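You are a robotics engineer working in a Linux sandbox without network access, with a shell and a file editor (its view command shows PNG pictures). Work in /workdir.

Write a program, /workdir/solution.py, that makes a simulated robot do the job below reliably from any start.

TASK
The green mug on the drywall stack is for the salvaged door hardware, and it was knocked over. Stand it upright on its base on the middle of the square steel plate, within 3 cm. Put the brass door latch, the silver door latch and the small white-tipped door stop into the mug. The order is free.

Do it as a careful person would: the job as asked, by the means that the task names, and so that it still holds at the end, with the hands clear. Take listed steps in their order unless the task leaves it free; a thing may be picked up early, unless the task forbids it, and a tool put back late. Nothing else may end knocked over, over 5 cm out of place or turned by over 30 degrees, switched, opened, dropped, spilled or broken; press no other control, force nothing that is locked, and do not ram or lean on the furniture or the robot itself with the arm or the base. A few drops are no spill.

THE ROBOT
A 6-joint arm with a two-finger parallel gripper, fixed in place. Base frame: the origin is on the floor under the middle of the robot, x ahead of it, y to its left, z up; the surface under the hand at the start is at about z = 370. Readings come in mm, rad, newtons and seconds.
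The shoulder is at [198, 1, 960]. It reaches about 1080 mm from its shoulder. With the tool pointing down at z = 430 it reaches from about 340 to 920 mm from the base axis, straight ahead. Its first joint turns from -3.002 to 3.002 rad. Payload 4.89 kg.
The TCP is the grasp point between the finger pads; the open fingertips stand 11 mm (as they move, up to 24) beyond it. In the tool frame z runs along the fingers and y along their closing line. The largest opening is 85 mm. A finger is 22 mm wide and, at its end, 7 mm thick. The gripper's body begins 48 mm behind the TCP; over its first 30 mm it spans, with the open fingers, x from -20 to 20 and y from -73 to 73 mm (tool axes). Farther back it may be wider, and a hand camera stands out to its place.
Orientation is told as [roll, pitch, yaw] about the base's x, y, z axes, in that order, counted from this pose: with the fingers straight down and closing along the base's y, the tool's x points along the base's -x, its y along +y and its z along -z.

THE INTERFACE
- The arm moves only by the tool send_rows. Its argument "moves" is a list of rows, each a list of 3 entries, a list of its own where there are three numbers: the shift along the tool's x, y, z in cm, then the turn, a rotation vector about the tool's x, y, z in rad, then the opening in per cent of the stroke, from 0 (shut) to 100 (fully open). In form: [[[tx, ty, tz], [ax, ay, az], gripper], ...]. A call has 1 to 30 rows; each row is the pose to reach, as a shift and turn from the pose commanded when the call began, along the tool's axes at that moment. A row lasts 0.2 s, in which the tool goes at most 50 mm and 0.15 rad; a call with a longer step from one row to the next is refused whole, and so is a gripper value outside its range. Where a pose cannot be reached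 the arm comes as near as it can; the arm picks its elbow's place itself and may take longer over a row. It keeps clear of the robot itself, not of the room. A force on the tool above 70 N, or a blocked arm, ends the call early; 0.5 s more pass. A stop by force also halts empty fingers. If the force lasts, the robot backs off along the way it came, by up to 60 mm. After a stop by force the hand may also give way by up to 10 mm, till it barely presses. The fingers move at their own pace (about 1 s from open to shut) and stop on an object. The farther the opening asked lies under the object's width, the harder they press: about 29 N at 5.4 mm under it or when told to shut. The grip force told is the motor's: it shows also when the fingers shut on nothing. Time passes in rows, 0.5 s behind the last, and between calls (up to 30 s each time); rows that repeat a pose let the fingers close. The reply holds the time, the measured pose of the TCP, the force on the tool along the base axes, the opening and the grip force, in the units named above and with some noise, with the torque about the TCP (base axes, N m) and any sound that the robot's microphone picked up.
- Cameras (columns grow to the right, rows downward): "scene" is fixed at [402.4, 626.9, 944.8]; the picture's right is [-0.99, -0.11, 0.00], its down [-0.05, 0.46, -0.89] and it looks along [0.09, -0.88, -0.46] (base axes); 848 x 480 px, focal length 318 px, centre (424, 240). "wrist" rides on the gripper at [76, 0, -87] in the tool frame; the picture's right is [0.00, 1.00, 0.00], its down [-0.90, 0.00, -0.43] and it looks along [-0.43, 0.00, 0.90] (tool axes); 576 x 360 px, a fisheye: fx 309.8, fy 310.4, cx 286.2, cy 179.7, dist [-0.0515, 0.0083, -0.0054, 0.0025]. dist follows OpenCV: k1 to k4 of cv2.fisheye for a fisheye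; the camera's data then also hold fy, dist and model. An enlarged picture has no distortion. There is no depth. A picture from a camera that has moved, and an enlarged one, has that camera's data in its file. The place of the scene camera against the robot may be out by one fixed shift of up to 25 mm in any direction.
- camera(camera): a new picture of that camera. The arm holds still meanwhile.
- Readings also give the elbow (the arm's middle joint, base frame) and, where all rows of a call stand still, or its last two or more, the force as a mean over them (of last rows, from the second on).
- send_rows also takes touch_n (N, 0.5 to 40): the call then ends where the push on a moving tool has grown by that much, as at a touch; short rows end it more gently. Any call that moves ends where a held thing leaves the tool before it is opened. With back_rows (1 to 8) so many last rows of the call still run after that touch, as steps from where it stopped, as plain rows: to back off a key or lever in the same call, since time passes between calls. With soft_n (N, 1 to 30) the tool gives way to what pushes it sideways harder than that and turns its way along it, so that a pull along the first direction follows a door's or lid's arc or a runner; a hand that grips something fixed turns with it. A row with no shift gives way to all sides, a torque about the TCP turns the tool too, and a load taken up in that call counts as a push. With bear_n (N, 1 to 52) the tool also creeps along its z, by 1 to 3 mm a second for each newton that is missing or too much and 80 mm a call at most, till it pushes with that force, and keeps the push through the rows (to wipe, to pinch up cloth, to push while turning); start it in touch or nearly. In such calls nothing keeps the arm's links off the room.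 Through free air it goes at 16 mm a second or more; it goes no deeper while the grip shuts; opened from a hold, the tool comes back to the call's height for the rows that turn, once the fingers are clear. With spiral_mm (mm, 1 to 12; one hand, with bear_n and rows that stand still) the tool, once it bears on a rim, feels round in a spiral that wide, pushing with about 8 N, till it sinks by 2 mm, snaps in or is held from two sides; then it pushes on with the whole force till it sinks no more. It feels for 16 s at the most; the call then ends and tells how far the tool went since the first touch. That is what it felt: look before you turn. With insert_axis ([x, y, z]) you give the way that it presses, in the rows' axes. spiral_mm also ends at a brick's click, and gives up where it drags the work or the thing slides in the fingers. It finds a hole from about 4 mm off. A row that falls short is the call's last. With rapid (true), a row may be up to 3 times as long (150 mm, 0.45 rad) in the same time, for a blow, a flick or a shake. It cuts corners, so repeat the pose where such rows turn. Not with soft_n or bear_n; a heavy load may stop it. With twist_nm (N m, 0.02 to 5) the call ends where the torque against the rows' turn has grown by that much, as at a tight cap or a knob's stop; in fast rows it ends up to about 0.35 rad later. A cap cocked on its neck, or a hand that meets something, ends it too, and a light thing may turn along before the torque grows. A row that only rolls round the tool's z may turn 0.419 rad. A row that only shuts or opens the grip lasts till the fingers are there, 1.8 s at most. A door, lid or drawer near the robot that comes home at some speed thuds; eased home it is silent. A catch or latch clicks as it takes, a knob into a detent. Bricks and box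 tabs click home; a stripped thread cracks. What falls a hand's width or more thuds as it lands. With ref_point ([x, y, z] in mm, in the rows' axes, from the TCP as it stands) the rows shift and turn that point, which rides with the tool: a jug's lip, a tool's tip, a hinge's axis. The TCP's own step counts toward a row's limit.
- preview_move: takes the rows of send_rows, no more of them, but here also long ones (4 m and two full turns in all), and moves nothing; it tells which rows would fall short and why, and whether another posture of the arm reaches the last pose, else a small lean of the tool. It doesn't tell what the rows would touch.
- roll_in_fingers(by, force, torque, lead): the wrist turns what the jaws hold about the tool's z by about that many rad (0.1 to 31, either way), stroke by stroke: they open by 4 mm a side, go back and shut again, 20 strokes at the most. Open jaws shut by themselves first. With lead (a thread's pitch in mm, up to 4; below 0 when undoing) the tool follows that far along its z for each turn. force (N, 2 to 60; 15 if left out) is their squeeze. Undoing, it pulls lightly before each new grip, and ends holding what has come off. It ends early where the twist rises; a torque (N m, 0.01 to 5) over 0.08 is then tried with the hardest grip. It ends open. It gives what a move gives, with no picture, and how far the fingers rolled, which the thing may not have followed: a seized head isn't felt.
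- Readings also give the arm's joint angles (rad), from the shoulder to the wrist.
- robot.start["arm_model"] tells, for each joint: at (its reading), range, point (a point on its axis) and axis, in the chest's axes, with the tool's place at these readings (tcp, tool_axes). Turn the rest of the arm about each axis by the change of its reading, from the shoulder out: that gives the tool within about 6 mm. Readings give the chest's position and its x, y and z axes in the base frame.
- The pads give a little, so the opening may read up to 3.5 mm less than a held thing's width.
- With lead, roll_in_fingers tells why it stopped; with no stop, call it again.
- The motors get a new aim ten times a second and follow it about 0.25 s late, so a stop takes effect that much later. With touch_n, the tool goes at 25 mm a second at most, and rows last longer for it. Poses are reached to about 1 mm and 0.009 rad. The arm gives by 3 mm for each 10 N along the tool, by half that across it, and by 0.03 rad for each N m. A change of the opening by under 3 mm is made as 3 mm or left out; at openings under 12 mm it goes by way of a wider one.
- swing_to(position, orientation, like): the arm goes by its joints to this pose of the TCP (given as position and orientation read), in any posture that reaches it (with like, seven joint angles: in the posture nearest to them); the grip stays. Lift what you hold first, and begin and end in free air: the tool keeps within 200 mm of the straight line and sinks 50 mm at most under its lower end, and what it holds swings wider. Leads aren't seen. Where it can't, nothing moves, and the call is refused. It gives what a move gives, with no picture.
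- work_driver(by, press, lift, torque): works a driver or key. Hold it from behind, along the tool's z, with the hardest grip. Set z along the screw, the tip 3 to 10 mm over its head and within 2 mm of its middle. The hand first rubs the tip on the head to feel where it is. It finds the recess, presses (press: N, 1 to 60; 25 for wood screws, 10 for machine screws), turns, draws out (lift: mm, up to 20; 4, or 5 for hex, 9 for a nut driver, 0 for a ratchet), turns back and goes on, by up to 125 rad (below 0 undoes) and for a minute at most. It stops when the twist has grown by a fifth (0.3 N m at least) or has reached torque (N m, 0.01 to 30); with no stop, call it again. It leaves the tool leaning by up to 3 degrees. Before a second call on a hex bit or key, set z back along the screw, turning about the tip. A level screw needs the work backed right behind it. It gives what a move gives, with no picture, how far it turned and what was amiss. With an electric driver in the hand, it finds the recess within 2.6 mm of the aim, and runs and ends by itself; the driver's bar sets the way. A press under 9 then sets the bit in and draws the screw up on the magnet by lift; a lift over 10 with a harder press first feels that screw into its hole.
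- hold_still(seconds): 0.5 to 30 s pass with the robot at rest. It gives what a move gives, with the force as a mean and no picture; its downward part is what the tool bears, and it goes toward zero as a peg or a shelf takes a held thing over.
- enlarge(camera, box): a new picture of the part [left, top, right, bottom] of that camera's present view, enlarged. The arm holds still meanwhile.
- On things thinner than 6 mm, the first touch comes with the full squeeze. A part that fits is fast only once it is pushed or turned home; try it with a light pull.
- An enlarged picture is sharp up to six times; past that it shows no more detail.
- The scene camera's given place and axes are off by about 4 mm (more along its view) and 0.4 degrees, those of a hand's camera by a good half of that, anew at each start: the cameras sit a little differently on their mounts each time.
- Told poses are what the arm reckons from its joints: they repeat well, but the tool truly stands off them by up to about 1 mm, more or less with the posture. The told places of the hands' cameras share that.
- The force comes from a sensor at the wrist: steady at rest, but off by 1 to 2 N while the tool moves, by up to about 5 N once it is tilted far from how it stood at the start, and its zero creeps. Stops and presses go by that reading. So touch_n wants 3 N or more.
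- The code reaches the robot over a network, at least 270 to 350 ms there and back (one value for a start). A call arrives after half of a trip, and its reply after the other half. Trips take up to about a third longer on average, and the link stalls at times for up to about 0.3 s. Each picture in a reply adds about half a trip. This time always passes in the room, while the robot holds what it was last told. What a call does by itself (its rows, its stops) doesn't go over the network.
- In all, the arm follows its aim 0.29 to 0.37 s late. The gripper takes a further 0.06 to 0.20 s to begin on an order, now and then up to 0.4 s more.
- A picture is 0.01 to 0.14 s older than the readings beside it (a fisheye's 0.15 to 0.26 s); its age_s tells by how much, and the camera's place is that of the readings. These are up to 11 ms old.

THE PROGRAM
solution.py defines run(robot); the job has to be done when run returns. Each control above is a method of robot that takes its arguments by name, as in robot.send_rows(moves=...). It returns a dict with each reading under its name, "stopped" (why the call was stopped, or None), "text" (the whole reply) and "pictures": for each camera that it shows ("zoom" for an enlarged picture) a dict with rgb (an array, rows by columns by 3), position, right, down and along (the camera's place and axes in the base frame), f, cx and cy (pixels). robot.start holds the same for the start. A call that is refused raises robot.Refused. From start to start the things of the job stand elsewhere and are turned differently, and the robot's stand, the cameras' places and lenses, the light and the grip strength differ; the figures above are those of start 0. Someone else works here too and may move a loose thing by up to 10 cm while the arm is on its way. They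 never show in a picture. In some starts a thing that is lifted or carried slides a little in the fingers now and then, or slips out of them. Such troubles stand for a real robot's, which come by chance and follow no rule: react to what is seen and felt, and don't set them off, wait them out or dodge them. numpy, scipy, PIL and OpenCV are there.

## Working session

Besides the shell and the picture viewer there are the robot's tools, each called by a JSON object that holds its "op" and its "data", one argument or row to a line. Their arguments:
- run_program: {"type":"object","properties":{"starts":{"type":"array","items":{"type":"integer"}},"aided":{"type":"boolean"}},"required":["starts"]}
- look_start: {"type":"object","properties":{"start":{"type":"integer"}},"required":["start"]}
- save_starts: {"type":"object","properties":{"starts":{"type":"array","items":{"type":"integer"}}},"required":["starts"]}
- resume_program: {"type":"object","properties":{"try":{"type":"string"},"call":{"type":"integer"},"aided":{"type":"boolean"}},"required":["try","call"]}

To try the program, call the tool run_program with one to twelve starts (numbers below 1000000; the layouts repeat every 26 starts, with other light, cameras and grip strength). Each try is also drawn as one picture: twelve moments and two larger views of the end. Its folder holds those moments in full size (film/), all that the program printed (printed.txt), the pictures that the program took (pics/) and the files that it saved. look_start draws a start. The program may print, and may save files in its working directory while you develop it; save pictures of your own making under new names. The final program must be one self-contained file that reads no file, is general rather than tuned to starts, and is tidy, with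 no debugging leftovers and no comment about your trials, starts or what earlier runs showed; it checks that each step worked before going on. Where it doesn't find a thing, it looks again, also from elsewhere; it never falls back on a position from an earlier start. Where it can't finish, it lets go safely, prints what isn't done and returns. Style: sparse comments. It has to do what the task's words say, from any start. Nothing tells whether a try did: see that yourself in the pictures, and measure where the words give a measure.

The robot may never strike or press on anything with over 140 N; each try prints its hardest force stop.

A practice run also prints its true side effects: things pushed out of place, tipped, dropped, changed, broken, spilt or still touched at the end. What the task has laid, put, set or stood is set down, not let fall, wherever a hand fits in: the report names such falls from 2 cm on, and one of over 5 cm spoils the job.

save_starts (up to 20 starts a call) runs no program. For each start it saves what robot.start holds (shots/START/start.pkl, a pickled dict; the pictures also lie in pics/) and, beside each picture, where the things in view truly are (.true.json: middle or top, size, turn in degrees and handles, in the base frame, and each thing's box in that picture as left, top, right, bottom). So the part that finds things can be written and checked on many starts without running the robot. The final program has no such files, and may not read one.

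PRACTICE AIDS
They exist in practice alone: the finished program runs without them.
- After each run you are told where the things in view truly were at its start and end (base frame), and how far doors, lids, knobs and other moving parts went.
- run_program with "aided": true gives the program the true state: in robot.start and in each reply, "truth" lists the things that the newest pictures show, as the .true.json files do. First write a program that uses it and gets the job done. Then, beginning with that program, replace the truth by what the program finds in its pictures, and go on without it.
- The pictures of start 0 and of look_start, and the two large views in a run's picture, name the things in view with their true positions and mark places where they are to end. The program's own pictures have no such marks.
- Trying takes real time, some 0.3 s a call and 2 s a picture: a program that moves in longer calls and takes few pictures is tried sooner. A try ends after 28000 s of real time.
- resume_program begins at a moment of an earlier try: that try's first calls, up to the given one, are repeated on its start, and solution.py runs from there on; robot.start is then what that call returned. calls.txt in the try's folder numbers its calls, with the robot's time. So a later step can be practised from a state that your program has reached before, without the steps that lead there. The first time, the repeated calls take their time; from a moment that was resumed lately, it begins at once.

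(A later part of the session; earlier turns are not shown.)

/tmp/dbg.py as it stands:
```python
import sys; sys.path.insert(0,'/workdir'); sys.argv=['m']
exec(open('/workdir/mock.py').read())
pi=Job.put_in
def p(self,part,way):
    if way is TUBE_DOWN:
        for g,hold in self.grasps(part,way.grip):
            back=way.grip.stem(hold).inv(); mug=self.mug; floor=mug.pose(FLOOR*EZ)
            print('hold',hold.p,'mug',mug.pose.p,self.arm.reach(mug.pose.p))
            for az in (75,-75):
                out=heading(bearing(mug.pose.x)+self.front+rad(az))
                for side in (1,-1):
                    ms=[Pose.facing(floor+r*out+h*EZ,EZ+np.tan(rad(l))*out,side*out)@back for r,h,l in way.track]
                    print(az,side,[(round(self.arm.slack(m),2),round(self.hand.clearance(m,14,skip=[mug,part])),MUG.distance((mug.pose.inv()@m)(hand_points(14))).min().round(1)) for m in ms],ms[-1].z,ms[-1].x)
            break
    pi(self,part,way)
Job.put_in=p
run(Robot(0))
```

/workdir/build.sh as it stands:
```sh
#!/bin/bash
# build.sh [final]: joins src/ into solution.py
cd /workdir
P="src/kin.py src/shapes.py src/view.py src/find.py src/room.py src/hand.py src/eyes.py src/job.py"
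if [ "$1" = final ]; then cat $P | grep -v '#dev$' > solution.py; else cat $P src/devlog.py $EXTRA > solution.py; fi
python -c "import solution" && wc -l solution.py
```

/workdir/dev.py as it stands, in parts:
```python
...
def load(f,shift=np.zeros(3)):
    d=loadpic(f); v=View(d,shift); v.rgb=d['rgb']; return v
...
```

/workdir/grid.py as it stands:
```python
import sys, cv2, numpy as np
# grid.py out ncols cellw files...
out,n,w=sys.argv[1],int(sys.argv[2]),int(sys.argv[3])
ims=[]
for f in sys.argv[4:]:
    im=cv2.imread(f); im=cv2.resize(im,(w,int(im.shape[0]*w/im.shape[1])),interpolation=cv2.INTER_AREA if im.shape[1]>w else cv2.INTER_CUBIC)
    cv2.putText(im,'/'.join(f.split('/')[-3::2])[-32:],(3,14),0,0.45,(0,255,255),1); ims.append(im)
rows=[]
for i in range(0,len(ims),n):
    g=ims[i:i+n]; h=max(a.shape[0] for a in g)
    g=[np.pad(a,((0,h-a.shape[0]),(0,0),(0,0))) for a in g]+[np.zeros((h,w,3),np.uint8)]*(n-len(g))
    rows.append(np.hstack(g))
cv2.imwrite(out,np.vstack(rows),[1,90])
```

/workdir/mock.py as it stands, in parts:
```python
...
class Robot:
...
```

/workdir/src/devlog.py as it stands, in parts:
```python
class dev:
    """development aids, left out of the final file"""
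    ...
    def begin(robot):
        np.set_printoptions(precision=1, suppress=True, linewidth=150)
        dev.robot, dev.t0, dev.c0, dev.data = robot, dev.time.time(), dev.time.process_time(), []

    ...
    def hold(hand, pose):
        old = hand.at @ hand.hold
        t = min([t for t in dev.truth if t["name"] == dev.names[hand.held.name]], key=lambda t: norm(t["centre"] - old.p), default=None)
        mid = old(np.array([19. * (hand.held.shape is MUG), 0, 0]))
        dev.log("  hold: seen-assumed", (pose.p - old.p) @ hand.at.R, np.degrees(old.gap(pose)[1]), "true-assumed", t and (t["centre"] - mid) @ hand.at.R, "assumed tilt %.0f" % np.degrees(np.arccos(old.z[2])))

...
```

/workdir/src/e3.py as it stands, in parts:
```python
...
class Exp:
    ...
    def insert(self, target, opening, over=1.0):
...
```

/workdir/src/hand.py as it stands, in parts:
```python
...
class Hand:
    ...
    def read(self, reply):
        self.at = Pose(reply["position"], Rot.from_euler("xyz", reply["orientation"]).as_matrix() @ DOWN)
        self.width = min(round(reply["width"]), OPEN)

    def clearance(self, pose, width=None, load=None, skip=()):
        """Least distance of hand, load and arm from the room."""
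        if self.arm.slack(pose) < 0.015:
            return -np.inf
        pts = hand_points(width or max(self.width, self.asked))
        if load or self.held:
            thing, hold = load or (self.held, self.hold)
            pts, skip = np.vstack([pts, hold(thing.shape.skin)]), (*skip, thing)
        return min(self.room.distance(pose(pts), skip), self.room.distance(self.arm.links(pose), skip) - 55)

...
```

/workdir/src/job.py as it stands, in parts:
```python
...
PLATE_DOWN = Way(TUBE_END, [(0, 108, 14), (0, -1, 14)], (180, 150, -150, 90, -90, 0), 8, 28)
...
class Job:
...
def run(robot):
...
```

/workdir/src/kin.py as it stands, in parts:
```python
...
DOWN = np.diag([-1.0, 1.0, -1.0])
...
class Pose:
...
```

```bash
cd /workdir && cat > /tmp/dbg2.py <<'E'
import sys; sys.path.insert(0,'/workdir'); sys.argv=['m']
exec(open('/workdir/mock.py').read())
tr=Job.tracks
def t(self,part,way,hold,az):
    r=list(tr(self,part,way,hold,az))
    if self.hand.held and way is PLATE_DOWN: print(az,len(r),hold.p,[self.hand.clearance(p[0]) for p in r],self.hand.width)
    return iter(r)
Job.tracks=t
run(Robot(0))
E
python /tmp/dbg2.py 2>&1 | sed 's/np.float64//g' | head -20
```

```text
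mug45- stop0- [0 h8] atch42+ [180] 0 [15.1  0.  41.3] [] 22
[150] 0 [15.1  0.  41.3] [] 22
[-150] 0 [15.1  0.  41.3] [] 22
[90] 0 [15.1  0.  41.3] [] 22
[-90] 0 [15.1  0.  41.3] [] 22
[0] 0 [15.1  0.  41.3] [] 22
Trouble: found no room for the door latch in the mug
Traceback (most recent call last):
  File "/tmp/dbg2.py", line 9, in <module>
    run(Robot(0))
    ~~~^^^^^^^^^^
  File "/workdir/solution.py", line 1188, in run
    job.survey((0, 7, -7, 12)[attempt % 4])
    ~~~~~~~~~~^^^^^^^^^^^^^^^^^^^^^^^^^^^^^
  File "<string>", line 35, in survey
SystemError: second survey
```

```bash
cd /workdir && sed -i 's/        if load or self.held:/        if load or self.held and self.held not in skip:/' src/hand.py && ./build.sh && python /tmp/dbg.py 2>&1 | sed 's/np.float64//g'
```

```text
1261 solution.py
mug45- stop0- [0 h8] atch42+ [180 h5] hold [32.2  0.  41.8] mug [672.   72.2 417.5] 616.2207396704529
Traceback (most recent call last):
  File "/tmp/dbg.py", line 17, in <module>
    run(Robot(0))
    ~~~^^^^^^^^^^
  File "/workdir/solution.py", line 1189, in run
    job.fill()
    ~~~~~~~~^^
  File "/workdir/solution.py", line 1150, in fill
    self.put_in(latch, TUBE_DOWN if any(part.shape is LATCH for part in self.filled) else PLATE_DOWN)
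    ~~~~~~~~~~~^^^^^^^^^^^^^^^^^^^^^^^^^^^^^^^^^^^^^^^^^^^^^^^^^^^^^^^^^^^^^^^^^^^^^^^^^^^^^^^^^^^^^^
  File "/tmp/dbg.py", line 13, in p
    print(az,side,[(round(self.arm.slack(m),2),round(self.hand.clearance(m,14,skip=[mug,part])),MUG.distance((mug.pose.inv()@m)(hand_points(14))).min().round(1)) for m in ms],ms[-1].z,ms[-1].x)
                                               ~~~~~^^^^^^^^^^^^^^^^^^^^^^^^^^^^^^^^^^^^^^^^^^^
OverflowError: cannot convert float infinity to integer
```

```bash
cd /workdir && sed -i 's/round(self.hand.clearance(m,14,skip=\[mug,part\]))/np.round(self.hand.clearance(m,14,skip=[mug,part]))/; s/ms\[-1\].z,ms\[-1\].x/ms[-1].z,ms[-1].x,self.arm.joints(ms[0]),self.arm.joints(ms[-1])/' /tmp/dbg.py && python /tmp/dbg.py 2>&1 | sed 's/np.float64//g'; python -c "
import pickle
m=pickle.load(open('/workdir/shots/0/start.pkl','rb'))['arm_model']; print(m['range'])"
```

```text
mug45- stop0- [0 h8] atch42+ [180 h5] hold [32.2  0.  41.8] mug [672.   72.2 417.5] 616.2207396704529
75 1 [((-0.07), (-inf), (81.7)), ((-0.07), (-inf), (16.4)), (-1.0, (-inf), (12.0)), (-1.0, (-inf), (-2.2))] [-0.9  0.1 -0.3] [ 0.3 -0.  -0.9] [-0.1  1.4  0.8  1.3  1.5 -3.1] None
75 -1 [((0.37), (126.0), (81.4)), ((0.32), (92.0), (14.6)), ((0.49), (101.0), (18.3)), ((0.43), (74.0), (5.7))] [ 0.6 -0.1 -0.8] [-0.8  0.1 -0.6] [-0.1  1.5  2.   4.4  1.6  0. ] [-0.1  1.5  1.8  4.   1.6  0. ]
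-75 1 [((0.52), (158.0), (81.7)), ((0.36), (92.0), (16.4)), ((0.15), (45.0), (12.0)), ((0.09), (18.0), (-2.2))] [ 0.9  0.3 -0.3] [-0.3 -0.1 -0.9] [-0.3  1.4  1.9  4.2  1.  -0.4] [-0.4  1.9  1.5  4.5  0.8 -0.3]
-75 -1 [((0.12), (160.0), (81.4)), ((0.12), (92.0), (14.6)), ((0.21), (101.0), (18.3)), ((0.21), (74.0), (5.7))] [-0.6 -0.2 -0.8] [ 0.7  0.3 -0.6] [0.  1.6 0.5 1.1 1.9 2.9] [0.  1.5 0.9 1.7 1.8 2.8]
atch55+ [75 h6] mug33+ off 0 [[-2.96706, 2.96706], [-1.65806, 1.95477], [0.0, 0.0], [0.03491, 2.86234], [-1.15192, 4.76475], [-2.96706, 2.96706], [-3.05433, 3.05433]]
```

```bash
cd /workdir && (python mock.py $(seq 0 12) > /tmp/a.txt 2>&1 & python mock.py $(seq 13 25) > /tmp/b.txt 2>&1; wait; cat /tmp/a.txt /tmp/b.txt | cut -c1-220)
```

```text
0: mug45- stop0- [0 h8] atch42+ [180 h5] atch55+ [75 h6] mug33+ off 0 cpu 3 sim 204
1: mug45+ stop10+ [0 h7] atch35+ [180 h-1] atch55+ [75 h6] mug33+ off 0 cpu 3 sim 204
2: mug45- stop10+ [0 h7] atch42+ [180 h5] atch55+ [75 h6] mug33+ off 0 cpu 2 sim 195
3: mug45- stop10+ [0 h7] atch90+ atch42+ [180 h5] atch55+ [75 h6] mug33+ off 0 cpu 3 sim 237
4: mug45+ stop0- [0 h8] atch35+ [180 h-1] atch55+ [75 h6] mug33+ off 0 cpu 3 sim 216
5: mug45- stop0- [0 h8] atch42+ [180 h5] atch90+ atch65+ [75 h6] mug33+ off 0 cpu 3 sim 221
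6: mug45- stop0+ [0 h8] atch35+ [180 h-1] atch55+ [75 h6] mug33+ off 0 cpu 2 sim 198
7: mug45+ stop20+ [0 h10] atch35+ [180 h-1] atch55+ [75 h6] mug33+ off 0 cpu 3 sim 215
8: mug45+ stop0- [0 h8] atch35+ [180 h-1] atch55+ [75 h6] mug33+ off 0 cpu 3 sim 202
9: mug55- stop0- [0 h8] atch35+ [180 h-1] atch55+ [75 h6] mug33+ off 0 cpu 3 sim 209
10: mug45+ stop0- [0 h8] atch35+ [180 h-1] atch55+ [75 h6] mug33+ off 0 cpu 2 sim 197
11: mug45- stop0+ [0 h8] atch35+ [180 h-1] atch55+ [75 h6] mug33+ off 0 cpu 3 sim 198
12: mug45+ stop0+ [0 h8] atch90+ atch42+ [180 h5] atch55+ [75 h6] mug33+ off 0 cpu 3 sim 225
13: mug45+ stop0- [0 h8] atch35+ [180 h-1] atch55+ [75 h6] mug33+ off 0 cpu 3 sim 204
14: mug45- stop0- [0 h8] atch42+ [180 h5] atch55+ [75 h6] mug33+ off 0 cpu 2 sim 198
15: mug45+ stop20+ [0 h10] atch90+ atch35+ [180 h-1] atch55+ [75 h6] mug33+ off 0 cpu 3 sim 237
16: mug45+ stop0- [0 h8] atch35+ [180 h-1] atch55+ [75 h6] mug33+ off 0 cpu 3 sim 215
17: mug45+ stop0- [0 h8] atch90+ atch42- [180 h5] atch55+ [75 h6] mug33+ off 0 cpu 3 sim 230
18: mug45+ stop0- [0 h8] atch35+ [180 h-1] atch55+ [75 h6] mug33+ off 0 cpu 2 sim 212
19: mug45- stop0- [0 h8] atch35+ [180 h-1] atch55+ [75 h6] mug33+ off 0 cpu 2 sim 192
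20: mug45+ stop0- [0 h8] atch35+ [180 h-1] atch55+ [75 h6] mug33+ off 0 cpu 3 sim 205
21: mug45- stop0- [0 h8] atch35+ [180 h-1] atch55+ [75 h6] mug33+ off 0 cpu 3 sim 199
22: mug45+ stop0- [0 h8] atch90+ atch35+ [180 h-1] atch55+ [75 h6] mug33+ off 0 cpu 3 sim 224
23: mug45- stop0- [0 h8] atch90+ atch42+ [180 h5] atch55+ [75 h6] mug33+ off 0 cpu 3 sim 231
24: mug45+ stop0- [0 h8] atch90+ atch35+ [180 h-1] atch55+ [75 h6] mug33+ off 0 cpu 3 sim 236
25: mug45- stop0+ [0 h8] atch35+ [180 h-1] atch55+ [75 h6] mug33+ off 0 cpu 2 sim 193
```

{"op": "run_program", "data": {
  "starts": [0],
  "aided": true
}}

```text
start 0: the program crashed; ended at 1329 s after 583 calls; force stops 0; side effects: old latch is still touched; picture: runs/013_start0/film.png
truly, at the start (base frame, mm): mug middle [550.0, -355.0, 401.0], turned 43.0 degrees; square steel cover middle [732.0, -98.0, 371.0], turned -67.0 degrees; door stop middle [444.0, -560.0, 397.0], turned -167.0 degrees; door latch middle [633.0, -183.0, 382.0], turned -160.0 degrees; door latch middle [234.0, -571.0, 382.0], turned 104.0 degrees
truly, at the end (base frame, mm): mug middle [403.0, -477.0, 417.0], turned 67.0 degrees; square steel cover middle [732.0, -98.0, 371.0], turned -67.0 degrees; door latch middle [376.0, -301.0, 456.0], turned -128.0 degrees; door latch middle [234.0, -571.0, 382.0], turned 104.0 degrees; drywall screw box middle [595.0, -454.0, 412.0], turned 45.0 degrees
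truly, parts that move: bit case lid turns from 0 (shut) to 120 (open) degrees: -0 at the start, -0 to -0 on the way, -0 at the end
0.4 -2.8] 0.01  [-1.  -0.2  0.1] w 85.3
[1297]   fit126 steel plate  0.74 [730.1 -97.9 371.5] z 0/nan err [-1.9  0.1  0.5] yaw -67.0 tilt 0
[1297] survey [('mug', [395.0, -494.0, 418.0]), ('steel plate', [730.0, -98.0, 372.0]), ('door stop', None), ('door latch', [540.0, -314.0, 382.0]), ('door latch', [234.0, -573.0, 382.0])] filled 1
[1302]   fit127 mug  0.53 [ 395.9 -494.1  417.5] z 0/0 err [0.2 0.5 0.5] yaw 67.0 tilt 0
[1305]   fit128 mug  0.51 [ 396.3 -494.7  417.5] z 0/0 err [ 1.5 -0.5  0.5] yaw 67.0 tilt 0
[1305] inside changed 0.06 0.0 0.0 [('stop', [409.0, -486.0, 404.0], 0)]
[1312]   fit129 door latch  0.54 [ 537.3 -311.8  381.8] z -83/88 err [-2.7  3.2 -0.2] yaw -83.0 tilt 1
[1326]   rows {} off [-11.6 144.3 -64.8] 1.42  [-1.1  0.1  0.5] w 22.1
[1326]   fit130 mug  0.61 [ 396.1 -493.8  417.5] z 0/0 err [0.4 0.7 0.5] yaw 67.0 tilt 0
[1328]   rows {} off [ -5.6 190.3 -72.8] 2.58  [-0.6  0.1  0.3] w 22.1
Traceback (most recent call last):
  File "solution.py", line 1189, in run
    job.fill()
    ~~~~~~~~^^
  File "solution.py", line 1150, in fill
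    self.put_in(latch, TUBE_DOWN if any(part.shape is LATCH for part in self.filled) else PLATE_DOWN)
    ~~~~~~~~~~~^^^^^^^^^^^^^^^^^^^^^^^^^^^^^^^^^^^^^^^^^^^^^^^^^^^^^^^^^^^^^^^^^^^^^^^^^^^^^^^^^^^^^^
  File "solution.py", line 1110, in put_in
    if not any(hand.travel(path[0]) for path in self.tracks(part, way, hand.hold, [azimuth])):
           ~~~^^^^^^^^^^^^^^^^^^^^^^^^^^^^^^^^^^^^^^^^^^^^^^^^^^^^^^^^^^^^^^^^^^^^^^^^^^^^^^^
  File "solution.py", line 1110, in <genexpr>
    if not any(hand.travel(path[0]) for path in self.tracks(part, way, hand.hold, [azimuth])):
               ~~~~~~~~~~~^^^^^^^^^
  File "solution.py", line 707, in travel
    return bool(path) and self.follow(self.pace(path, *((25.0, 0.1) if self.held else (40.0, 0.125))))
                          ~~~~~~~~~~~^^^^^^^^^^^^^^^^^^^^^^^^^^^^^^^^^^^^^^^^^^^^^^^^^^^^^^^^^^^^^^^^^
  File "solution.py", line 650, in follow
    reply = self.robot.send_rows(moves=rows, **options)
Refused: row 1 steps farther than a row can; nothing moved
```

```bash
cd /workdir && head -70 runs/013_start0/printed.txt | cut -c1-200; grep -c . runs/013_start0/printed.txt; grep Trouble runs/013_start0/printed.txt
```

```text
[0] lens 0.69 [ 0.9  1.3 -3.2]
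[30]   fit1 mug  0.62 [ 536.9 -365.5  408.3] z 133/89 err [-0.8  1.1 -1.5] yaw 43.0 tilt 89
[37]   fit2 door latch  0.54 [ 632.8 -183.5  381.8] z -160/88 err [-0.2 -0.5 -0.2] yaw -160.0 tilt 1
[48]   fit3 door latch  0.47 [ 233.6 -572.   381.8] z 104/88 err [-0.4 -1.  -0.2] yaw 104.0 tilt 1
[58]   rows {} off [-0.4  2.2 -3.6] 0.01  [-0.1  0.1  0.2] w 85.3
[58]   fit4 steel plate  0.73 [730.  -98.  371.5] z 0/0 err [-2.   0.   0.5] yaw -67.0 tilt 0
[66]   fit5 door stop  0.6 [ 443.8 -560.9  397. ] z 0/0 err [-0.2 -0.9  0. ] yaw -167.0 tilt 0
[66] survey [('mug', [537.0, -366.0, 408.0]), ('steel plate', [730.0, -98.0, 372.0]), ('door stop', [444.0, -561.0, 397.0]), ('door latch', [633.0, -183.0, 382.0]), ('door latch', [234.0, -572.0, 382.
[71]   fit6 mug  0.59 [ 537.7 -365.9  408.3] z 133/89 err [-0.   0.6 -1.5] yaw 43.0 tilt 89
[74]   fit7 mug  0.49 [ 541.  -366.6  408.3] z 136/89 err [ 2.6  0.6 -1.5] yaw 43.0 tilt 89
[90]   fit8 mug HELD 0.53 [665.6  36.8 446.8] z -8/14 err [-3.7  2.6  0.9] yaw 110.0 tilt 3
[90]   hold: seen-assumed [ 5.1 -0.   4.4] 13.98 true-assumed [ 2.9 -2.1  0.5] assumed tilt 0
[98]   rows {'touch_n': 4} off [-0.3  0.2  8.1] 0.01 stopped in row 9: the force on the tool changed by as much as was aske [ 0.4  0.8 -2. ] w 78.8
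[105]   fit9 mug  0.56 [667.5  35.7 417.5] z 0/0 err [-0.9  0.6  0.5] yaw 109.0 tilt 0
[108]   fit10 mug  0.48 [667.8  35.8 417.5] z 0/0 err [-0.9  0.6  0.5] yaw 109.0 tilt 0
[114]   fit11 door stop  0.59 [ 444.4 -561.6  397. ] z 0/0 err [ 0.4 -1.6  0. ] yaw -167.0 tilt 0
[130]   rows {} off [ -30.7 -112.1  -15.8] 0.27 stopped in row 24: the held thing left the tool; the commanded pose is [-0.8  0.3 -0.7] w 0.0
Trouble: the door stop slipped out of the fingers
[157]   fit12 mug  0.53 [666.6  35.4 417.5] z 0/0 err [-1.9  0.3  0.5] yaw 109.0 tilt 0
[164]   fit13 door stop  0.29 [607.8 -30.5 380. ] z 44/97 err [-2.2 -0.5  0. ] yaw -25.0 tilt 96
[164]   fit14 steel plate  0.22 [591.1  18.1 371.5] z 0/0 
[172]   fit15 door latch  0.48 [ 632.7 -183.2  381.8] z -161/88 err [-0.3 -0.2 -0.2] yaw -160.0 tilt 1
[181]   fit16 door latch  0.39 [ 233.5 -572.4  381.8] z 104/88 err [-0.5 -1.4 -0.2] yaw 104.0 tilt 1
[189]   rows {} off [-0.2  2.  -2.6] 0.01  [-0.7  0.   0.4] w 84.8
solution.py:1234: RuntimeWarning: invalid value encountered in arccos
  dev.log(f"  fit{dev.n}", thing.name, "HELD" * held, score, pose.p, "z %.0f/%.0f" % (np.degrees(bearing(pose.z)), np.degrees(np.arccos(pose.z[2]))), note)
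[189]   fit17 steel plate  0.69 [730.  -98.3 371.5] z 0/nan err [-2.  -0.3  0.5] yaw -67.0 tilt 0
[189] survey [('mug', [667.0, 35.0, 418.0]), ('steel plate', [730.0, -98.0, 372.0]), ('door stop', [608.0, -31.0, 380.0]), ('door latch', [633.0, -183.0, 382.0]), ('door latch', [233.0, -572.0, 382.0]
[193]   fit18 mug  0.53 [667.6  35.8 417.5] z 0/0 err [-0.8  0.7  0.5] yaw 109.0 tilt 0
[197]   fit19 mug  0.46 [668.8  35.  417.5] z 0/0 err [0.9 0.1 0.5] yaw 109.0 tilt 0
[201]   rows {'touch_n': 6} off [-12.8   2.1  21.8] 0.01 stopped in row 3: the force on the tool changed by as much as was aske [-0.7 -0.8  1.9] w 85.3
Trouble: something is in the way of the mug
[209]   rows {} off [ 2.1  2.9 -0.4] 0.01  [-0.4 -0.7 -0.5] w 84.8
[232]   rows {} off [-0.5  1.5 -2.7] 0.01  [-0.4 -0.2 -0.1] w 84.8
[232]   fit20 mug  0.51 [665.8  36.4 417.5] z 0/0 err [-1.5  0.9  0.5] yaw 112.0 tilt 0
[238]   fit21 door stop  0.39 [608.8 -30.6 380. ] z 44/97 err [-1.2 -0.6  0. ] yaw -25.0 tilt 96
[238]   fit22 steel plate  0.26 [582.6  -0.8 371.5] z 0/0 
[238]   fit23 steel plate  0.29 [579.1  -4.3 371.5] z 0/0 
[248]   fit24 door latch  0.47 [ 233.8 -573.2  381.8] z 104/88 err [-0.2 -2.2 -0.2] yaw 104.0 tilt 1
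[257]   fit25 door latch  0.55 [ 632.6 -184.   381.8] z -160/88 err [-0.4 -1.  -0.2] yaw -160.0 tilt 1
[262]   fit26 steel plate  0.77 [730.4 -98.3 371.5] z 0/0 err [-1.6 -0.3  0.5] yaw -67.0 tilt 0
[262] survey [('mug', [666.0, 36.0, 418.0]), ('steel plate', [730.0, -98.0, 372.0]), ('door stop', [609.0, -31.0, 380.0]), ('door latch', [234.0, -573.0, 382.0]), ('door latch', [633.0, -184.0, 382.0]
[266]   fit27 mug  0.55 [666.7  36.6 417.5] z 0/0 err [-0.6  1.1  0.5] yaw 112.0 tilt 0
[269]   fit28 mug  0.47 [668.4  36.3 417.5] z 0/0 err [1.5 1.1 0.5] yaw 112.0 tilt 0
[273]   rows {'touch_n': 6} off [-12.2   1.8  20.5] 0.01 stopped in row 3: the force on the tool changed by as much as was aske [-1.5 -0.4  0.5] w 84.8
Trouble: something is in the way of the mug
[302]   fit29 mug  0.53 [665.1  36.8 417.5] z 0/0 err [-2.2  0.9  0.5] yaw 115.0 tilt 0
[308]   fit30 door stop  0.28 [607.8 -30.7 380. ] z 43/97 err [-2.2 -0.7  0. ] yaw -25.0 tilt 96
[318]   fit31 door latch  0.36 [ 233.6 -572.2  381.8] z 104/88 err [-0.4 -1.2 -0.2] yaw 104.0 tilt 1
[327]   fit32 door latch  0.47 [ 632.5 -183.2  381.8] z -160/88 err [-0.5 -0.2 -0.2] yaw -160.0 tilt 1
[332]   fit33 steel plate  0.68 [729.7 -98.4 371.5] z 0/0 err [-2.3 -0.4  0.5] yaw -67.0 tilt 0
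[332] survey [('mug', [665.0, 37.0, 418.0]), ('steel plate', [730.0, -98.0, 372.0]), ('door stop', [608.0, -31.0, 380.0]), ('door latch', [234.0, -572.0, 382.0]), ('door latch', [633.0, -183.0, 382.0]
[336]   fit34 mug  0.55 [665.8  37.  417.5] z 0/0 err [-1.5  1.1  0.5] yaw 115.0 tilt 0
[339]   fit35 mug  0.45 [667.9  36.5 417.5] z 0/0 err [1.  0.8 0.5] yaw 115.0 tilt 0
[343]   rows {'touch_n': 6} off [-12.9   0.5  21.7] 0.01 stopped in row 3: the force on the tool changed by as much as was aske [-0.8 -0.7  2. ] w 85.3
Trouble: something is in the way of the mug
[375]   rows {} off [ 2.2 -0.4 -2.2] 0.01  [-0.5 -0.1  0.5] w 84.8
[375]   fit36 mug  0.54 [665.2  37.8 417.5] z 0/0 err [-1.3  0.2  0.5] yaw 119.0 tilt 0
[381]   fit37 door stop  0.35 [608.6 -30.5 380. ] z 44/97 err [-1.4 -0.5  0. ] yaw -25.0 tilt 96
[381]   fit38 steel plate  0.25 [581.6  -1.8 371.5] z 0/0 
[381]   fit39 steel plate  0.28 [583.4  -0.  371.5] z 0/0 
[392]   rows {} off [0.2 1.1 2.6] 0.0  [-0.2  0.1  0.2] w 84.8
[392]   fit40 door latch  0.49 [ 233.6 -572.   381.8] z 104/88 err [-0.4 -1.  -0.2] yaw 104.0 tilt 1
[400]   fit41 door latch  0.52 [ 632.6 -183.7  381.8] z -160/88 err [-0.4 -0.7 -0.2] yaw -160.0 tilt 1
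[406]   fit42 steel plate  0.75 [730.5 -98.2 371.5] z 0/0 err [-1.5 -0.2  0.5] yaw -67.0 tilt 0
[406] survey [('mug', [665.0, 38.0, 418.0]), ('steel plate', [730.0, -98.0, 372.0]), ('door stop', [609.0, -30.0, 380.0]), ('door latch', [234.0, -572.0, 382.0]), ('door latch', [633.0, -184.0, 382.0]
[409]   fit43 mug  0.56 [665.7  38.3 417.5] z 0/0 err [-0.8  0.8  0.5] yaw 119.0 tilt 0
[413]   fit44 mug  0.48 [667.3  37.9 417.5] z 0/0 err [1.3 0.6 0.5] yaw 119.0 tilt 0
[417]   rows {'touch_n': 6} off [-12.8  -0.   21. ] 0.01 stopped in row 3: the force on the tool changed by as much as was aske [-1.  -0.9  0.3] w 85.3
Trouble: something is in the way of the mug
247
Trouble: the door stop slipped out of the fingers
Trouble: something is in the way of the mug
Trouble: something is in the way of the mug
Trouble: something is in the way of the mug
Trouble: something is in the way of the mug
Trouble: something is in the way of the mug
Trouble: something is in the way of the mug
Trouble: something is in the way of the mug
Trouble: the door latch isn't where it was
Trouble: found no room for the door latch in the mug
Trouble: the door latch slipped out of the fingers
Trouble: the door latch isn't where it was
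```

```bash
cd /workdir
sed -n '125,247p' runs/013_start0/printed.txt | grep -v "steel plate  \|survey" | cut -c1-170 | head -100; cd runs/013_start0; python ../../grid.py ../../pics/g.jpg 4 420 fit007.jpg fit008.jpg fit010.jpg fit011.jpg fit013.jpg fit019.jpg fit021.jpg fit023.jpg
```

```text
[765]   fit82 door stop HELD 0.29 [670.5  36.4 425.2] z -8/3 err [-1.5  1.4  1.2] yaw -168.0 tilt 1
[765]   hold: seen-assumed [ 0.9 -0.  -1. ] 2.73 true-assumed [ 0.5 -1.1  1. ] assumed tilt 0
[773]   rows {'touch_n': 4} off [-0.1  0.3  9.6] 0.01 stopped in row 9: the force on the tool changed by as much as was aske [-2.2 -0.7  1.3] w 12.8
[780]   fit83 door stop  0.62 [671.9  35.  397. ] z 0/nan err [-0.1 -0.   0. ] yaw -169.0 tilt 0
[783]   fit84 door stop  0.57 [672.2  35.1 397. ] z 0/nan err [0.2 0.1 0. ] yaw -169.0 tilt 0
[798]   rows {} off [-1.7  1.8  2.2] 0.01  [-1.1  0.5 -0.3] w 14.1
[798]   fit85 mug  0.62 [ 396.3 -494.5  417.5] z 0/0 err [ 0.8 -0.1  0.5] yaw 67.0 tilt 0
[804]   fit86 door stop HELD 0.37 [ 359.2 -519.5  443.4] z 34/22 
[804]   hold: seen-assumed [-64.2   0.   55. ] 33.99 true-assumed [-0.6 -0.3 -0.5] assumed tilt 12
[819] azimuth 0 height 8.13 planned 8.33 tool [ 0.2  0.1 -1. ]
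[827]   fit87 mug  0.46 [ 396.3 -494.5  417.5] z 0/0 err [0.3 0.1 0.5] yaw 67.0 tilt 0
[827] inside changed 0.95 0.25 0.11 [('stop', [409.0, -486.0, 404.0], 0)]
[832]   fit88 door latch  -0.04 [ 640.  -170.9  381.8] z -144/88 
Trouble: the door latch isn't where it was
[837]   rows {} off [-10.8  -2.1 -10.5] 0.0  [-0.2  0.6  1.7] w 42.4
[867]   rows {} off [3.6 0.3 0.4] 0.0  [-0.4  1.   0.2] w 85.3
[867]   fit89 mug  0.55 [ 395.3 -493.6  417.5] z 0/0 err [-0.4  0.9  0.5] yaw 67.0 tilt 0
[875]   fit90 door latch  0.49 [ 577.5 -245.9  381.8] z 178/88 err [-0.5  0.1 -0.2] yaw 178.0 tilt 1
[884]   fit91 door latch  0.39 [ 233.4 -572.5  381.8] z 104/88 err [-0.6 -1.5 -0.2] yaw 104.0 tilt 1
[892]   rows {} off [-0.6  1.6 -2.8] 0.01  [-1.   0.3  0.2] w 85.3
[898]   fit93 mug  0.52 [ 396.  -494.3  417.5] z 0/0 err [0.4 0.2 0.5] yaw 67.0 tilt 0
[900]   fit94 mug  0.47 [ 396.1 -494.5  417.5] z 0/0 err [0.  0.2 0.5] yaw 67.0 tilt 0
[900] inside changed 0.0 0.0 0.0 [('stop', [409.0, -486.0, 404.0], 0)]
[905]   fit95 door latch  0.55 [ 580.7 -246.   381.8] z 178/88 err [ 2.7  0.  -0.2] yaw 178.0 tilt 1
[919]   fit96 mug  0.63 [ 397.1 -495.   417.5] z 0/0 err [ 1.4 -0.5  0.5] yaw 67.0 tilt 0
[925]   fit97 door latch HELD 0.29 [ 383.4 -504.1  517.9] z 34/157 err [-6.6 -5.1 -0.1] yaw 32.0 tilt 76
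[925]   hold: seen-assumed [-5.4 -0.   6.2] 8.39 true-assumed [ 1.9 -0.6  2.3] assumed tilt 166
[936]   rows {'touch_n': 4} off [ 0.   0.8 38.5] 0.01 stopped in row 4: the force on the tool changed by as much as was aske [-0.7  0.2  1.7] w 22.1
[936] azimuth 180 height 43.42 planned 4.95 tool [-0.4 -0.3 -0.9]
[946]   fit98 mug  0.63 [ 396.3 -495.   417.5] z 0/0 err [ 0.7 -0.5  0.5] yaw 67.0 tilt 0
[953]   fit99 door latch HELD 0.26 [ 367.3 -496.8  507.7] z 4/156 err [-20.7  -1.8 -11.3] yaw 3.0 tilt 76
[953]   hold: seen-assumed [-11.3  -0.   22. ] 9.96 true-assumed [ 1.7 -0.4  2.2] assumed tilt 166
[962]   rows {'touch_n': 4} off [-0.  -0.4  6.4] 0.01 stopped in row 30: the force on the tool changed by as much as was ask [-0.4  0.9  1.7] w 22.1
[962] azimuth 150 height 54.93 planned 4.95 tool [-0.5 -0.  -0.9]
[972]   fit100 mug  0.64 [ 396.1 -494.8  417.5] z 0/0 err [ 0.6 -0.3  0.5] yaw 67.0 tilt 0
[977]   fit101 door latch HELD 0.61 [ 391.2 -505.3  519.4] z 65/168 err [-0.8 -2.3  0.4] yaw 63.0 tilt 78
[977]   hold: seen-assumed [-2.2 -0.   3.1] 1.53 true-assumed [ 0.2 -0.3  2.3] assumed tilt 166
[988]   rows {'touch_n': 4} off [-0.3  0.2 39. ] 0.01 stopped in row 4: the force on the tool changed by as much as was aske [-0.5 -0.2  2. ] w 22.1
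[988] azimuth -150 height 43.92 planned 4.95 tool [-0.2 -0.4 -0.9]
[996]   fit102 mug  0.64 [ 396.2 -495.   417.5] z 0/0 err [ 0.7 -0.6  0.5] yaw 67.0 tilt 0
[1007]   fit103 door latch HELD 0.37 [ 376.4 -464.3  502.2] z -57/153 err [-14.6  21.7 -14.8] yaw -59.0 tilt 78
[1007]   hold: seen-assumed [-14.9   0.   28.1] 13.85 true-assumed [ 1.2 -0.3  2.7] assumed tilt 166
[1018]   rows {'touch_n': 4} off [-0.2 -0.2 42.3] 0.01 stopped in row 3: the force on the tool changed by as much as was aske [-0.8  1.   0.1] w 22.1
[1018] azimuth 90 height 47.24 planned 4.95 tool [-0.3  0.4 -0.9]
[1031]   fit104 mug  0.63 [ 396.2 -495.1  417.5] z 0/0 err [ 0.7 -0.6  0.5] yaw 67.0 tilt 0
[1034]   fit105 door latch HELD 0.31 [ 406.9 -511.7  515.3] z 124/164 err [ 5.9 -7.7 -1.7] yaw 123.0 tilt 82
[1034]   hold: seen-assumed [-7.6 -0.  10. ] 2.61 true-assumed [ 0.2 -0.6  3.9] assumed tilt 166
[1040]   rows {'touch_n': 4} off [-0.1 -0.1 34.4] 0.01 stopped in row 15: the force on the tool changed by as much as was ask [-0.6  0.2  1.5] w 22.1
[1040] azimuth -90 height 82.92 planned 4.95 tool [ 0.3 -0.4 -0.9]
[1046]   fit106 mug  0.64 [ 396.1 -494.7  417.5] z 0/0 err [ 0.5 -0.2  0.5] yaw 67.0 tilt 0
[1051]   fit107 door latch HELD 0.28 [ 407.7 -486.8  516.5] z -147/169 err [ 2.7  1.2 -0.5] yaw -148.0 tilt 81
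[1051]   hold: seen-assumed [-2.5 -0.   5.7] 3.56 true-assumed [-0.2  0.5  3.9] assumed tilt 166
[1057]   rows {'touch_n': 4} off [ 0.3 -0.9 34.1] 0.01 stopped in row 15: the force on the tool changed by as much as was ask [-1.9  0.   0.1] w 22.1
[1057] azimuth 0 height 82.62 planned 4.95 tool [ 0.4  0.3 -0.9]
Trouble: found no room for the door latch in the mug
[1067]   fit108 door latch HELD 0.28 [ 612.8 -257.5  411.4] z -90/91 err [-0.2  9.5  7.4] yaw -91.0 tilt 8
[1067]   hold: seen-assumed [-2.4 -0.  -6.9] 2.59 true-assumed [-1.9 -0.3  5.1] assumed tilt 88
[1074]   rows {'touch_n': 4} off [0.2 0.4 8.2] 0.0 stopped in row 10: the force on the tool changed by as much as was ask [-1.  -0.2  3.7] w 22.1
[1110]   fit109 mug  0.53 [ 395.3 -493.8  417.5] z 0/0 err [-0.4  0.8  0.5] yaw 67.0 tilt 0
[1118]   fit110 door latch  0.45 [ 233.7 -573.4  381.8] z 104/88 err [-0.3 -2.4 -0.2] yaw 104.0 tilt 1
[1127]   rows {} off [-1.   2.4 -0.1] 0.01  [-1.2  0.2  0.1] w 84.8
[1127]   fit111 door latch  0.54 [ 612.5 -265.6  381.8] z -91/88 err [ 0.5  0.4 -0.2] yaw -90.0 tilt 1
[1140]   fit113 mug  0.51 [ 395.8 -494.1  417.5] z 0/0 err [0.2 0.4 0.5] yaw 67.0 tilt 0
[1143]   fit114 mug  0.49 [ 396.3 -495.   417.5] z 0/0 err [ 0.2 -0.3  0.5] yaw 67.0 tilt 0
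[1143] inside changed 0.0 0.0 0.0 [('stop', [409.0, -486.0, 404.0], 0)]
[1149]   fit115 door latch  0.51 [ 610.4 -262.7  381.8] z -90/88 err [-1.6  3.3 -0.2] yaw -90.0 tilt 1
[1159]   rows {} off [ 0.1 -0.6 -0.4] 0.0 stopped in row 6: the held thing left the tool; the commanded pose is  [-0.8 -0.7  2.6] w 0.0
Trouble: the door latch slipped out of the fingers
[1195]   fit116 mug  0.52 [ 395.2 -493.4  417.5] z 0/0 err [-0.5  1.2  0.5] yaw 67.0 tilt 0
[1203]   fit117 door latch  0.37 [ 232.8 -572.3  381.8] z 105/88 err [-1.2 -1.3 -0.2] yaw 104.0 tilt 1
[1213]   fit118 door latch  0.51 [ 609.6 -252.3  381.8] z -90/88 err [-0.4  0.7 -0.2] yaw -90.0 tilt 1
[1225]   fit120 mug  0.53 [ 395.9 -494.   417.5] z 0/0 err [0.2 0.5 0.5] yaw 67.0 tilt 0
[1228]   fit121 mug  0.51 [ 396.  -494.6  417.5] z 0/0 err [-0.1  0.   0.5] yaw 67.0 tilt 0
[1228] inside changed 0.0 0.0 0.0 [('stop', [409.0, -486.0, 404.0], 0)]
[1235]   fit122 door latch  -0.03 [ 620.6 -252.9  381.8] z -78/88 
Trouble: the door latch isn't where it was
[1271]   fit123 mug  0.54 [ 395.3 -493.8  417.5] z 0/0 err [-0.5  0.7  0.5] yaw 67.0 tilt 0
[1279]   fit124 door latch  0.55 [ 539.7 -314.4  381.8] z -84/88 err [-0.3  0.6 -0.2] yaw -83.0 tilt 1
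[1288]   fit125 door latch  0.47 [ 233.7 -572.8  381.8] z 104/88 err [-0.3 -1.8 -0.2] yaw 104.0 tilt 1
[1297]   rows {} off [ 1.2 -0.4 -2.8] 0.01  [-1.  -0.2  0.1] w 85.3
[1302]   fit127 mug  0.53 [ 395.9 -494.1  417.5] z 0/0 err [0.2 0.5 0.5] yaw 67.0 tilt 0
[1305]   fit128 mug  0.51 [ 396.3 -494.7  417.5] z 0/0 err [ 1.5 -0.5  0.5] yaw 67.0 tilt 0
[1305] inside changed 0.06 0.0 0.0 [('stop', [409.0, -486.0, 404.0], 0)]
[1312]   fit129 door latch  0.54 [ 537.3 -311.8  381.8] z -83/88 err [-2.7  3.2 -0.2] yaw -83.0 tilt 1
[1326]   rows {} off [-11.6 144.3 -64.8] 1.42  [-1.1  0.1  0.5] w 22.1
[1326]   fit130 mug  0.61 [ 396.1 -493.8  417.5] z 0/0 err [0.4 0.7 0.5] yaw 67.0 tilt 0
[1328]   rows {} off [ -5.6 190.3 -72.8] 2.58  [-0.6  0.1  0.3] w 22.1
Traceback (most recent call last):
  File "solution.py", line 1189, in run
    job.fill()
    ~~~~~~~~^^
  File "solution.py", line 1150, in fill
    self.put_in(latch, TUBE_DOWN if any(part.shape is LATCH for part in self.filled) else PLATE_DOWN)
    ~~~~~~~~~~~^^^^^^^^^^^^^^^^^^^^^^^^^^^^^^^^^^^^^^^^^^^^^^^^^^^^^^^^^^^^^^^^^^^^^^^^^^^^^^^^^^^^^^
  File "solution.py", line 1110, in put_in
    if not any(hand.travel(path[0]) for path in self.tracks(part, way, hand.hold, [azimuth])):
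```

View /workdir/pics/g.jpg

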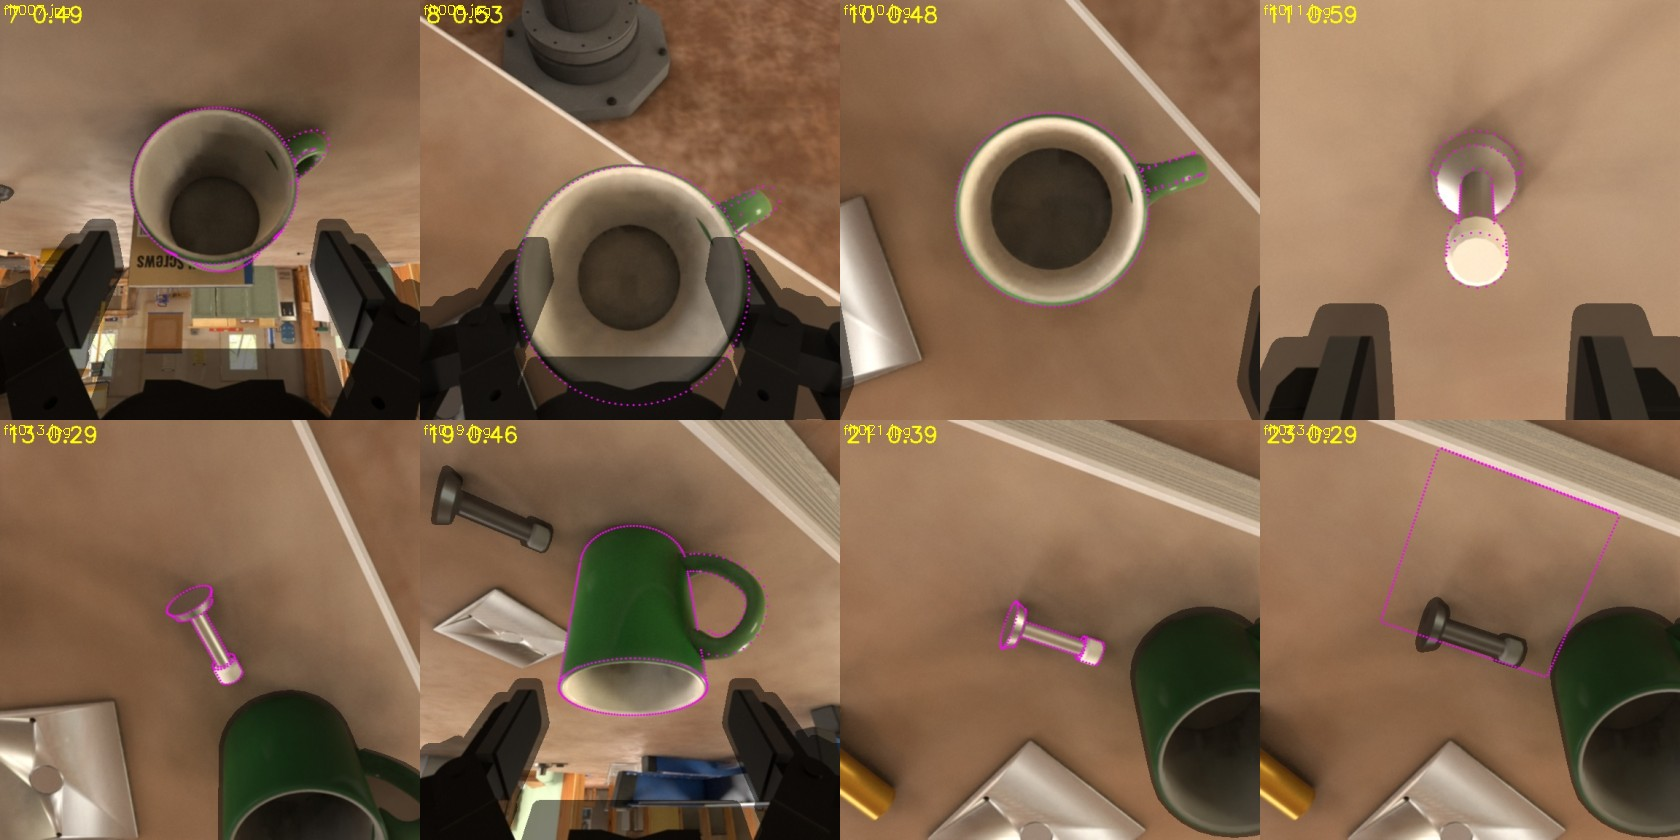

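```bash
cd /workdir/runs/013_start0 && python ../../grid.py ../../pics/h.jpg 4 420 fit082.jpg fit086.jpg fit087.jpg fit095.jpg fit097.jpg fit099.jpg fit101.jpg fit108.jpg; tail -22 calls.txt | cut -c1-200; sed -n '108,126p' printed.txt | cut -c1-170
```

```text
561 1278.8 s send_rows
562 1279.2 s camera
563 1279.7 s enlarge
564 1287.9 s send_rows
565 1288.3 s camera
566 1288.8 s enlarge
567 1296.6 s send_rows
568 1296.9 s camera
569 1297.5 s enlarge
570 1302.4 s send_rows
571 1302.7 s enlarge
572 1305.2 s send_rows
573 1305.6 s enlarge
574 1312.0 s send_rows
575 1312.4 s enlarge
576 1314.7 s send_rows
577 1317.5 s send_rows
578 1319.8 s send_rows
579 1322.0 s send_rows
580 1326.4 s send_rows
581 1326.8 s enlarge
582 1328.5 s send_rows
[678]   fit70 door stop  0.35 [608.4 -30.8 380. ] z 43/97 err [-1.6 -0.8  0. ] yaw -25.0 tilt 96
[678]   fit71 steel plate  0.26 [580.5  -2.9 371.5] z 0/0 
[678]   fit72 steel plate  0.26 [552.8 -31.2 371.5] z 0/0 
[688]   fit73 door latch  0.52 [ 632.7 -183.6  381.8] z -160/88 err [-0.3 -0.6 -0.2] yaw -160.0 tilt 1
[698]   fit74 door latch  0.46 [ 233.9 -573.1  381.8] z 104/88 err [-0.1 -2.1 -0.2] yaw 104.0 tilt 1
[707]   fit75 steel plate  0.75 [730.  -97.8 371.5] z 0/nan err [-2.   0.2  0.5] yaw -67.0 tilt 0
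[707] survey [('mug', [663.0, 39.0, 418.0]), ('steel plate', [730.0, -98.0, 372.0]), ('door stop', [608.0, -31.0, 380.0]), ('door latch', [633.0, -184.0, 382.0]), ('door 
[711]   fit76 mug  0.54 [663.3  39.7 417.5] z 0/0 err [-1.7  0.6  0.5] yaw 133.0 tilt 0
[714]   fit77 mug  0.48 [665.1  39.5 417.5] z 0/0 err [0.4 0.6 0.5] yaw 133.0 tilt 0
[731]   fit78 mug HELD 0.31 [ 399.1 -496.9  425.7] z -69/3 err [ 1.7 -2.   1.5] yaw 67.0 tilt 1
[731]   hold: seen-assumed [ 4.8  0.  18.2] 3.23 true-assumed [ 7.3 -0.6 17.4] assumed tilt 0
[735]   rows {'touch_n': 4} off [-0.4  0.7 13.3] 0.01 stopped in row 3: the force on the tool changed by as much as was aske [-1.2 -0.2 -0.9] w 78.3
[742]   fit79 mug  0.53 [ 395.8 -494.   417.5] z 0/0 err [0.1 0.5 0.5] yaw 67.0 tilt 0
[745]   fit80 mug  0.52 [ 396.3 -494.8  417.5] z 0/0 err [ 0.3 -0.1  0.5] yaw 67.0 tilt 0
[745] inside changed 0.1 0.0 0.0 []
[745] regrasp door stop
[750]   fit81 door stop  0.41 [610.4 -28.5 380. ] z 44/97 err [0.4 1.5 0. ] yaw -25.0 tilt 96
[765]   fit82 door stop HELD 0.29 [670.5  36.4 425.2] z -8/3 err [-1.5  1.4  1.2] yaw -168.0 tilt 1
[765]   hold: seen-assumed [ 0.9 -0.  -1. ] 2.73 true-assumed [ 0.5 -1.1  1. ] assumed tilt 0
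```

View /workdir/pics/h.jpg

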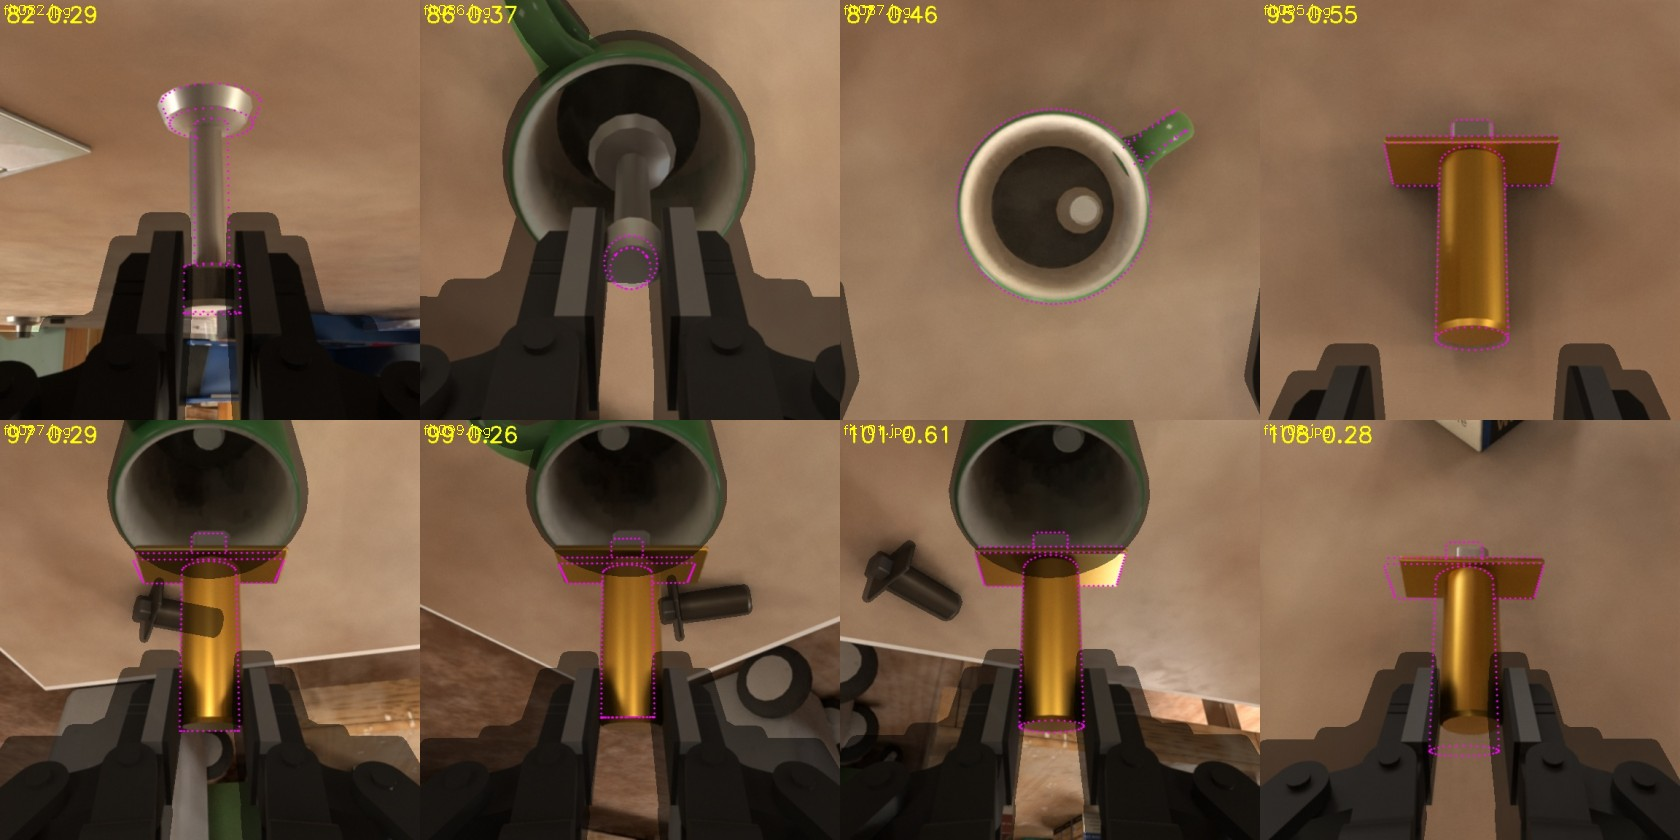

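```bash
cd /workdir && cat > src/x1.py <<'E'


def run(robot):
    import pickle
    dev.begin(robot)
    print(robot.start['text'][:900])
    print(robot.start.keys())
    at = Pose(robot.start["position"], Rot.from_euler("xyz", robot.start["orientation"]).as_matrix() @ DOWN)
    print(at.p, at.z, at.x)
E
EXTRA=src/x1.py ./build.sh
```

```text
1270 solution.py
```

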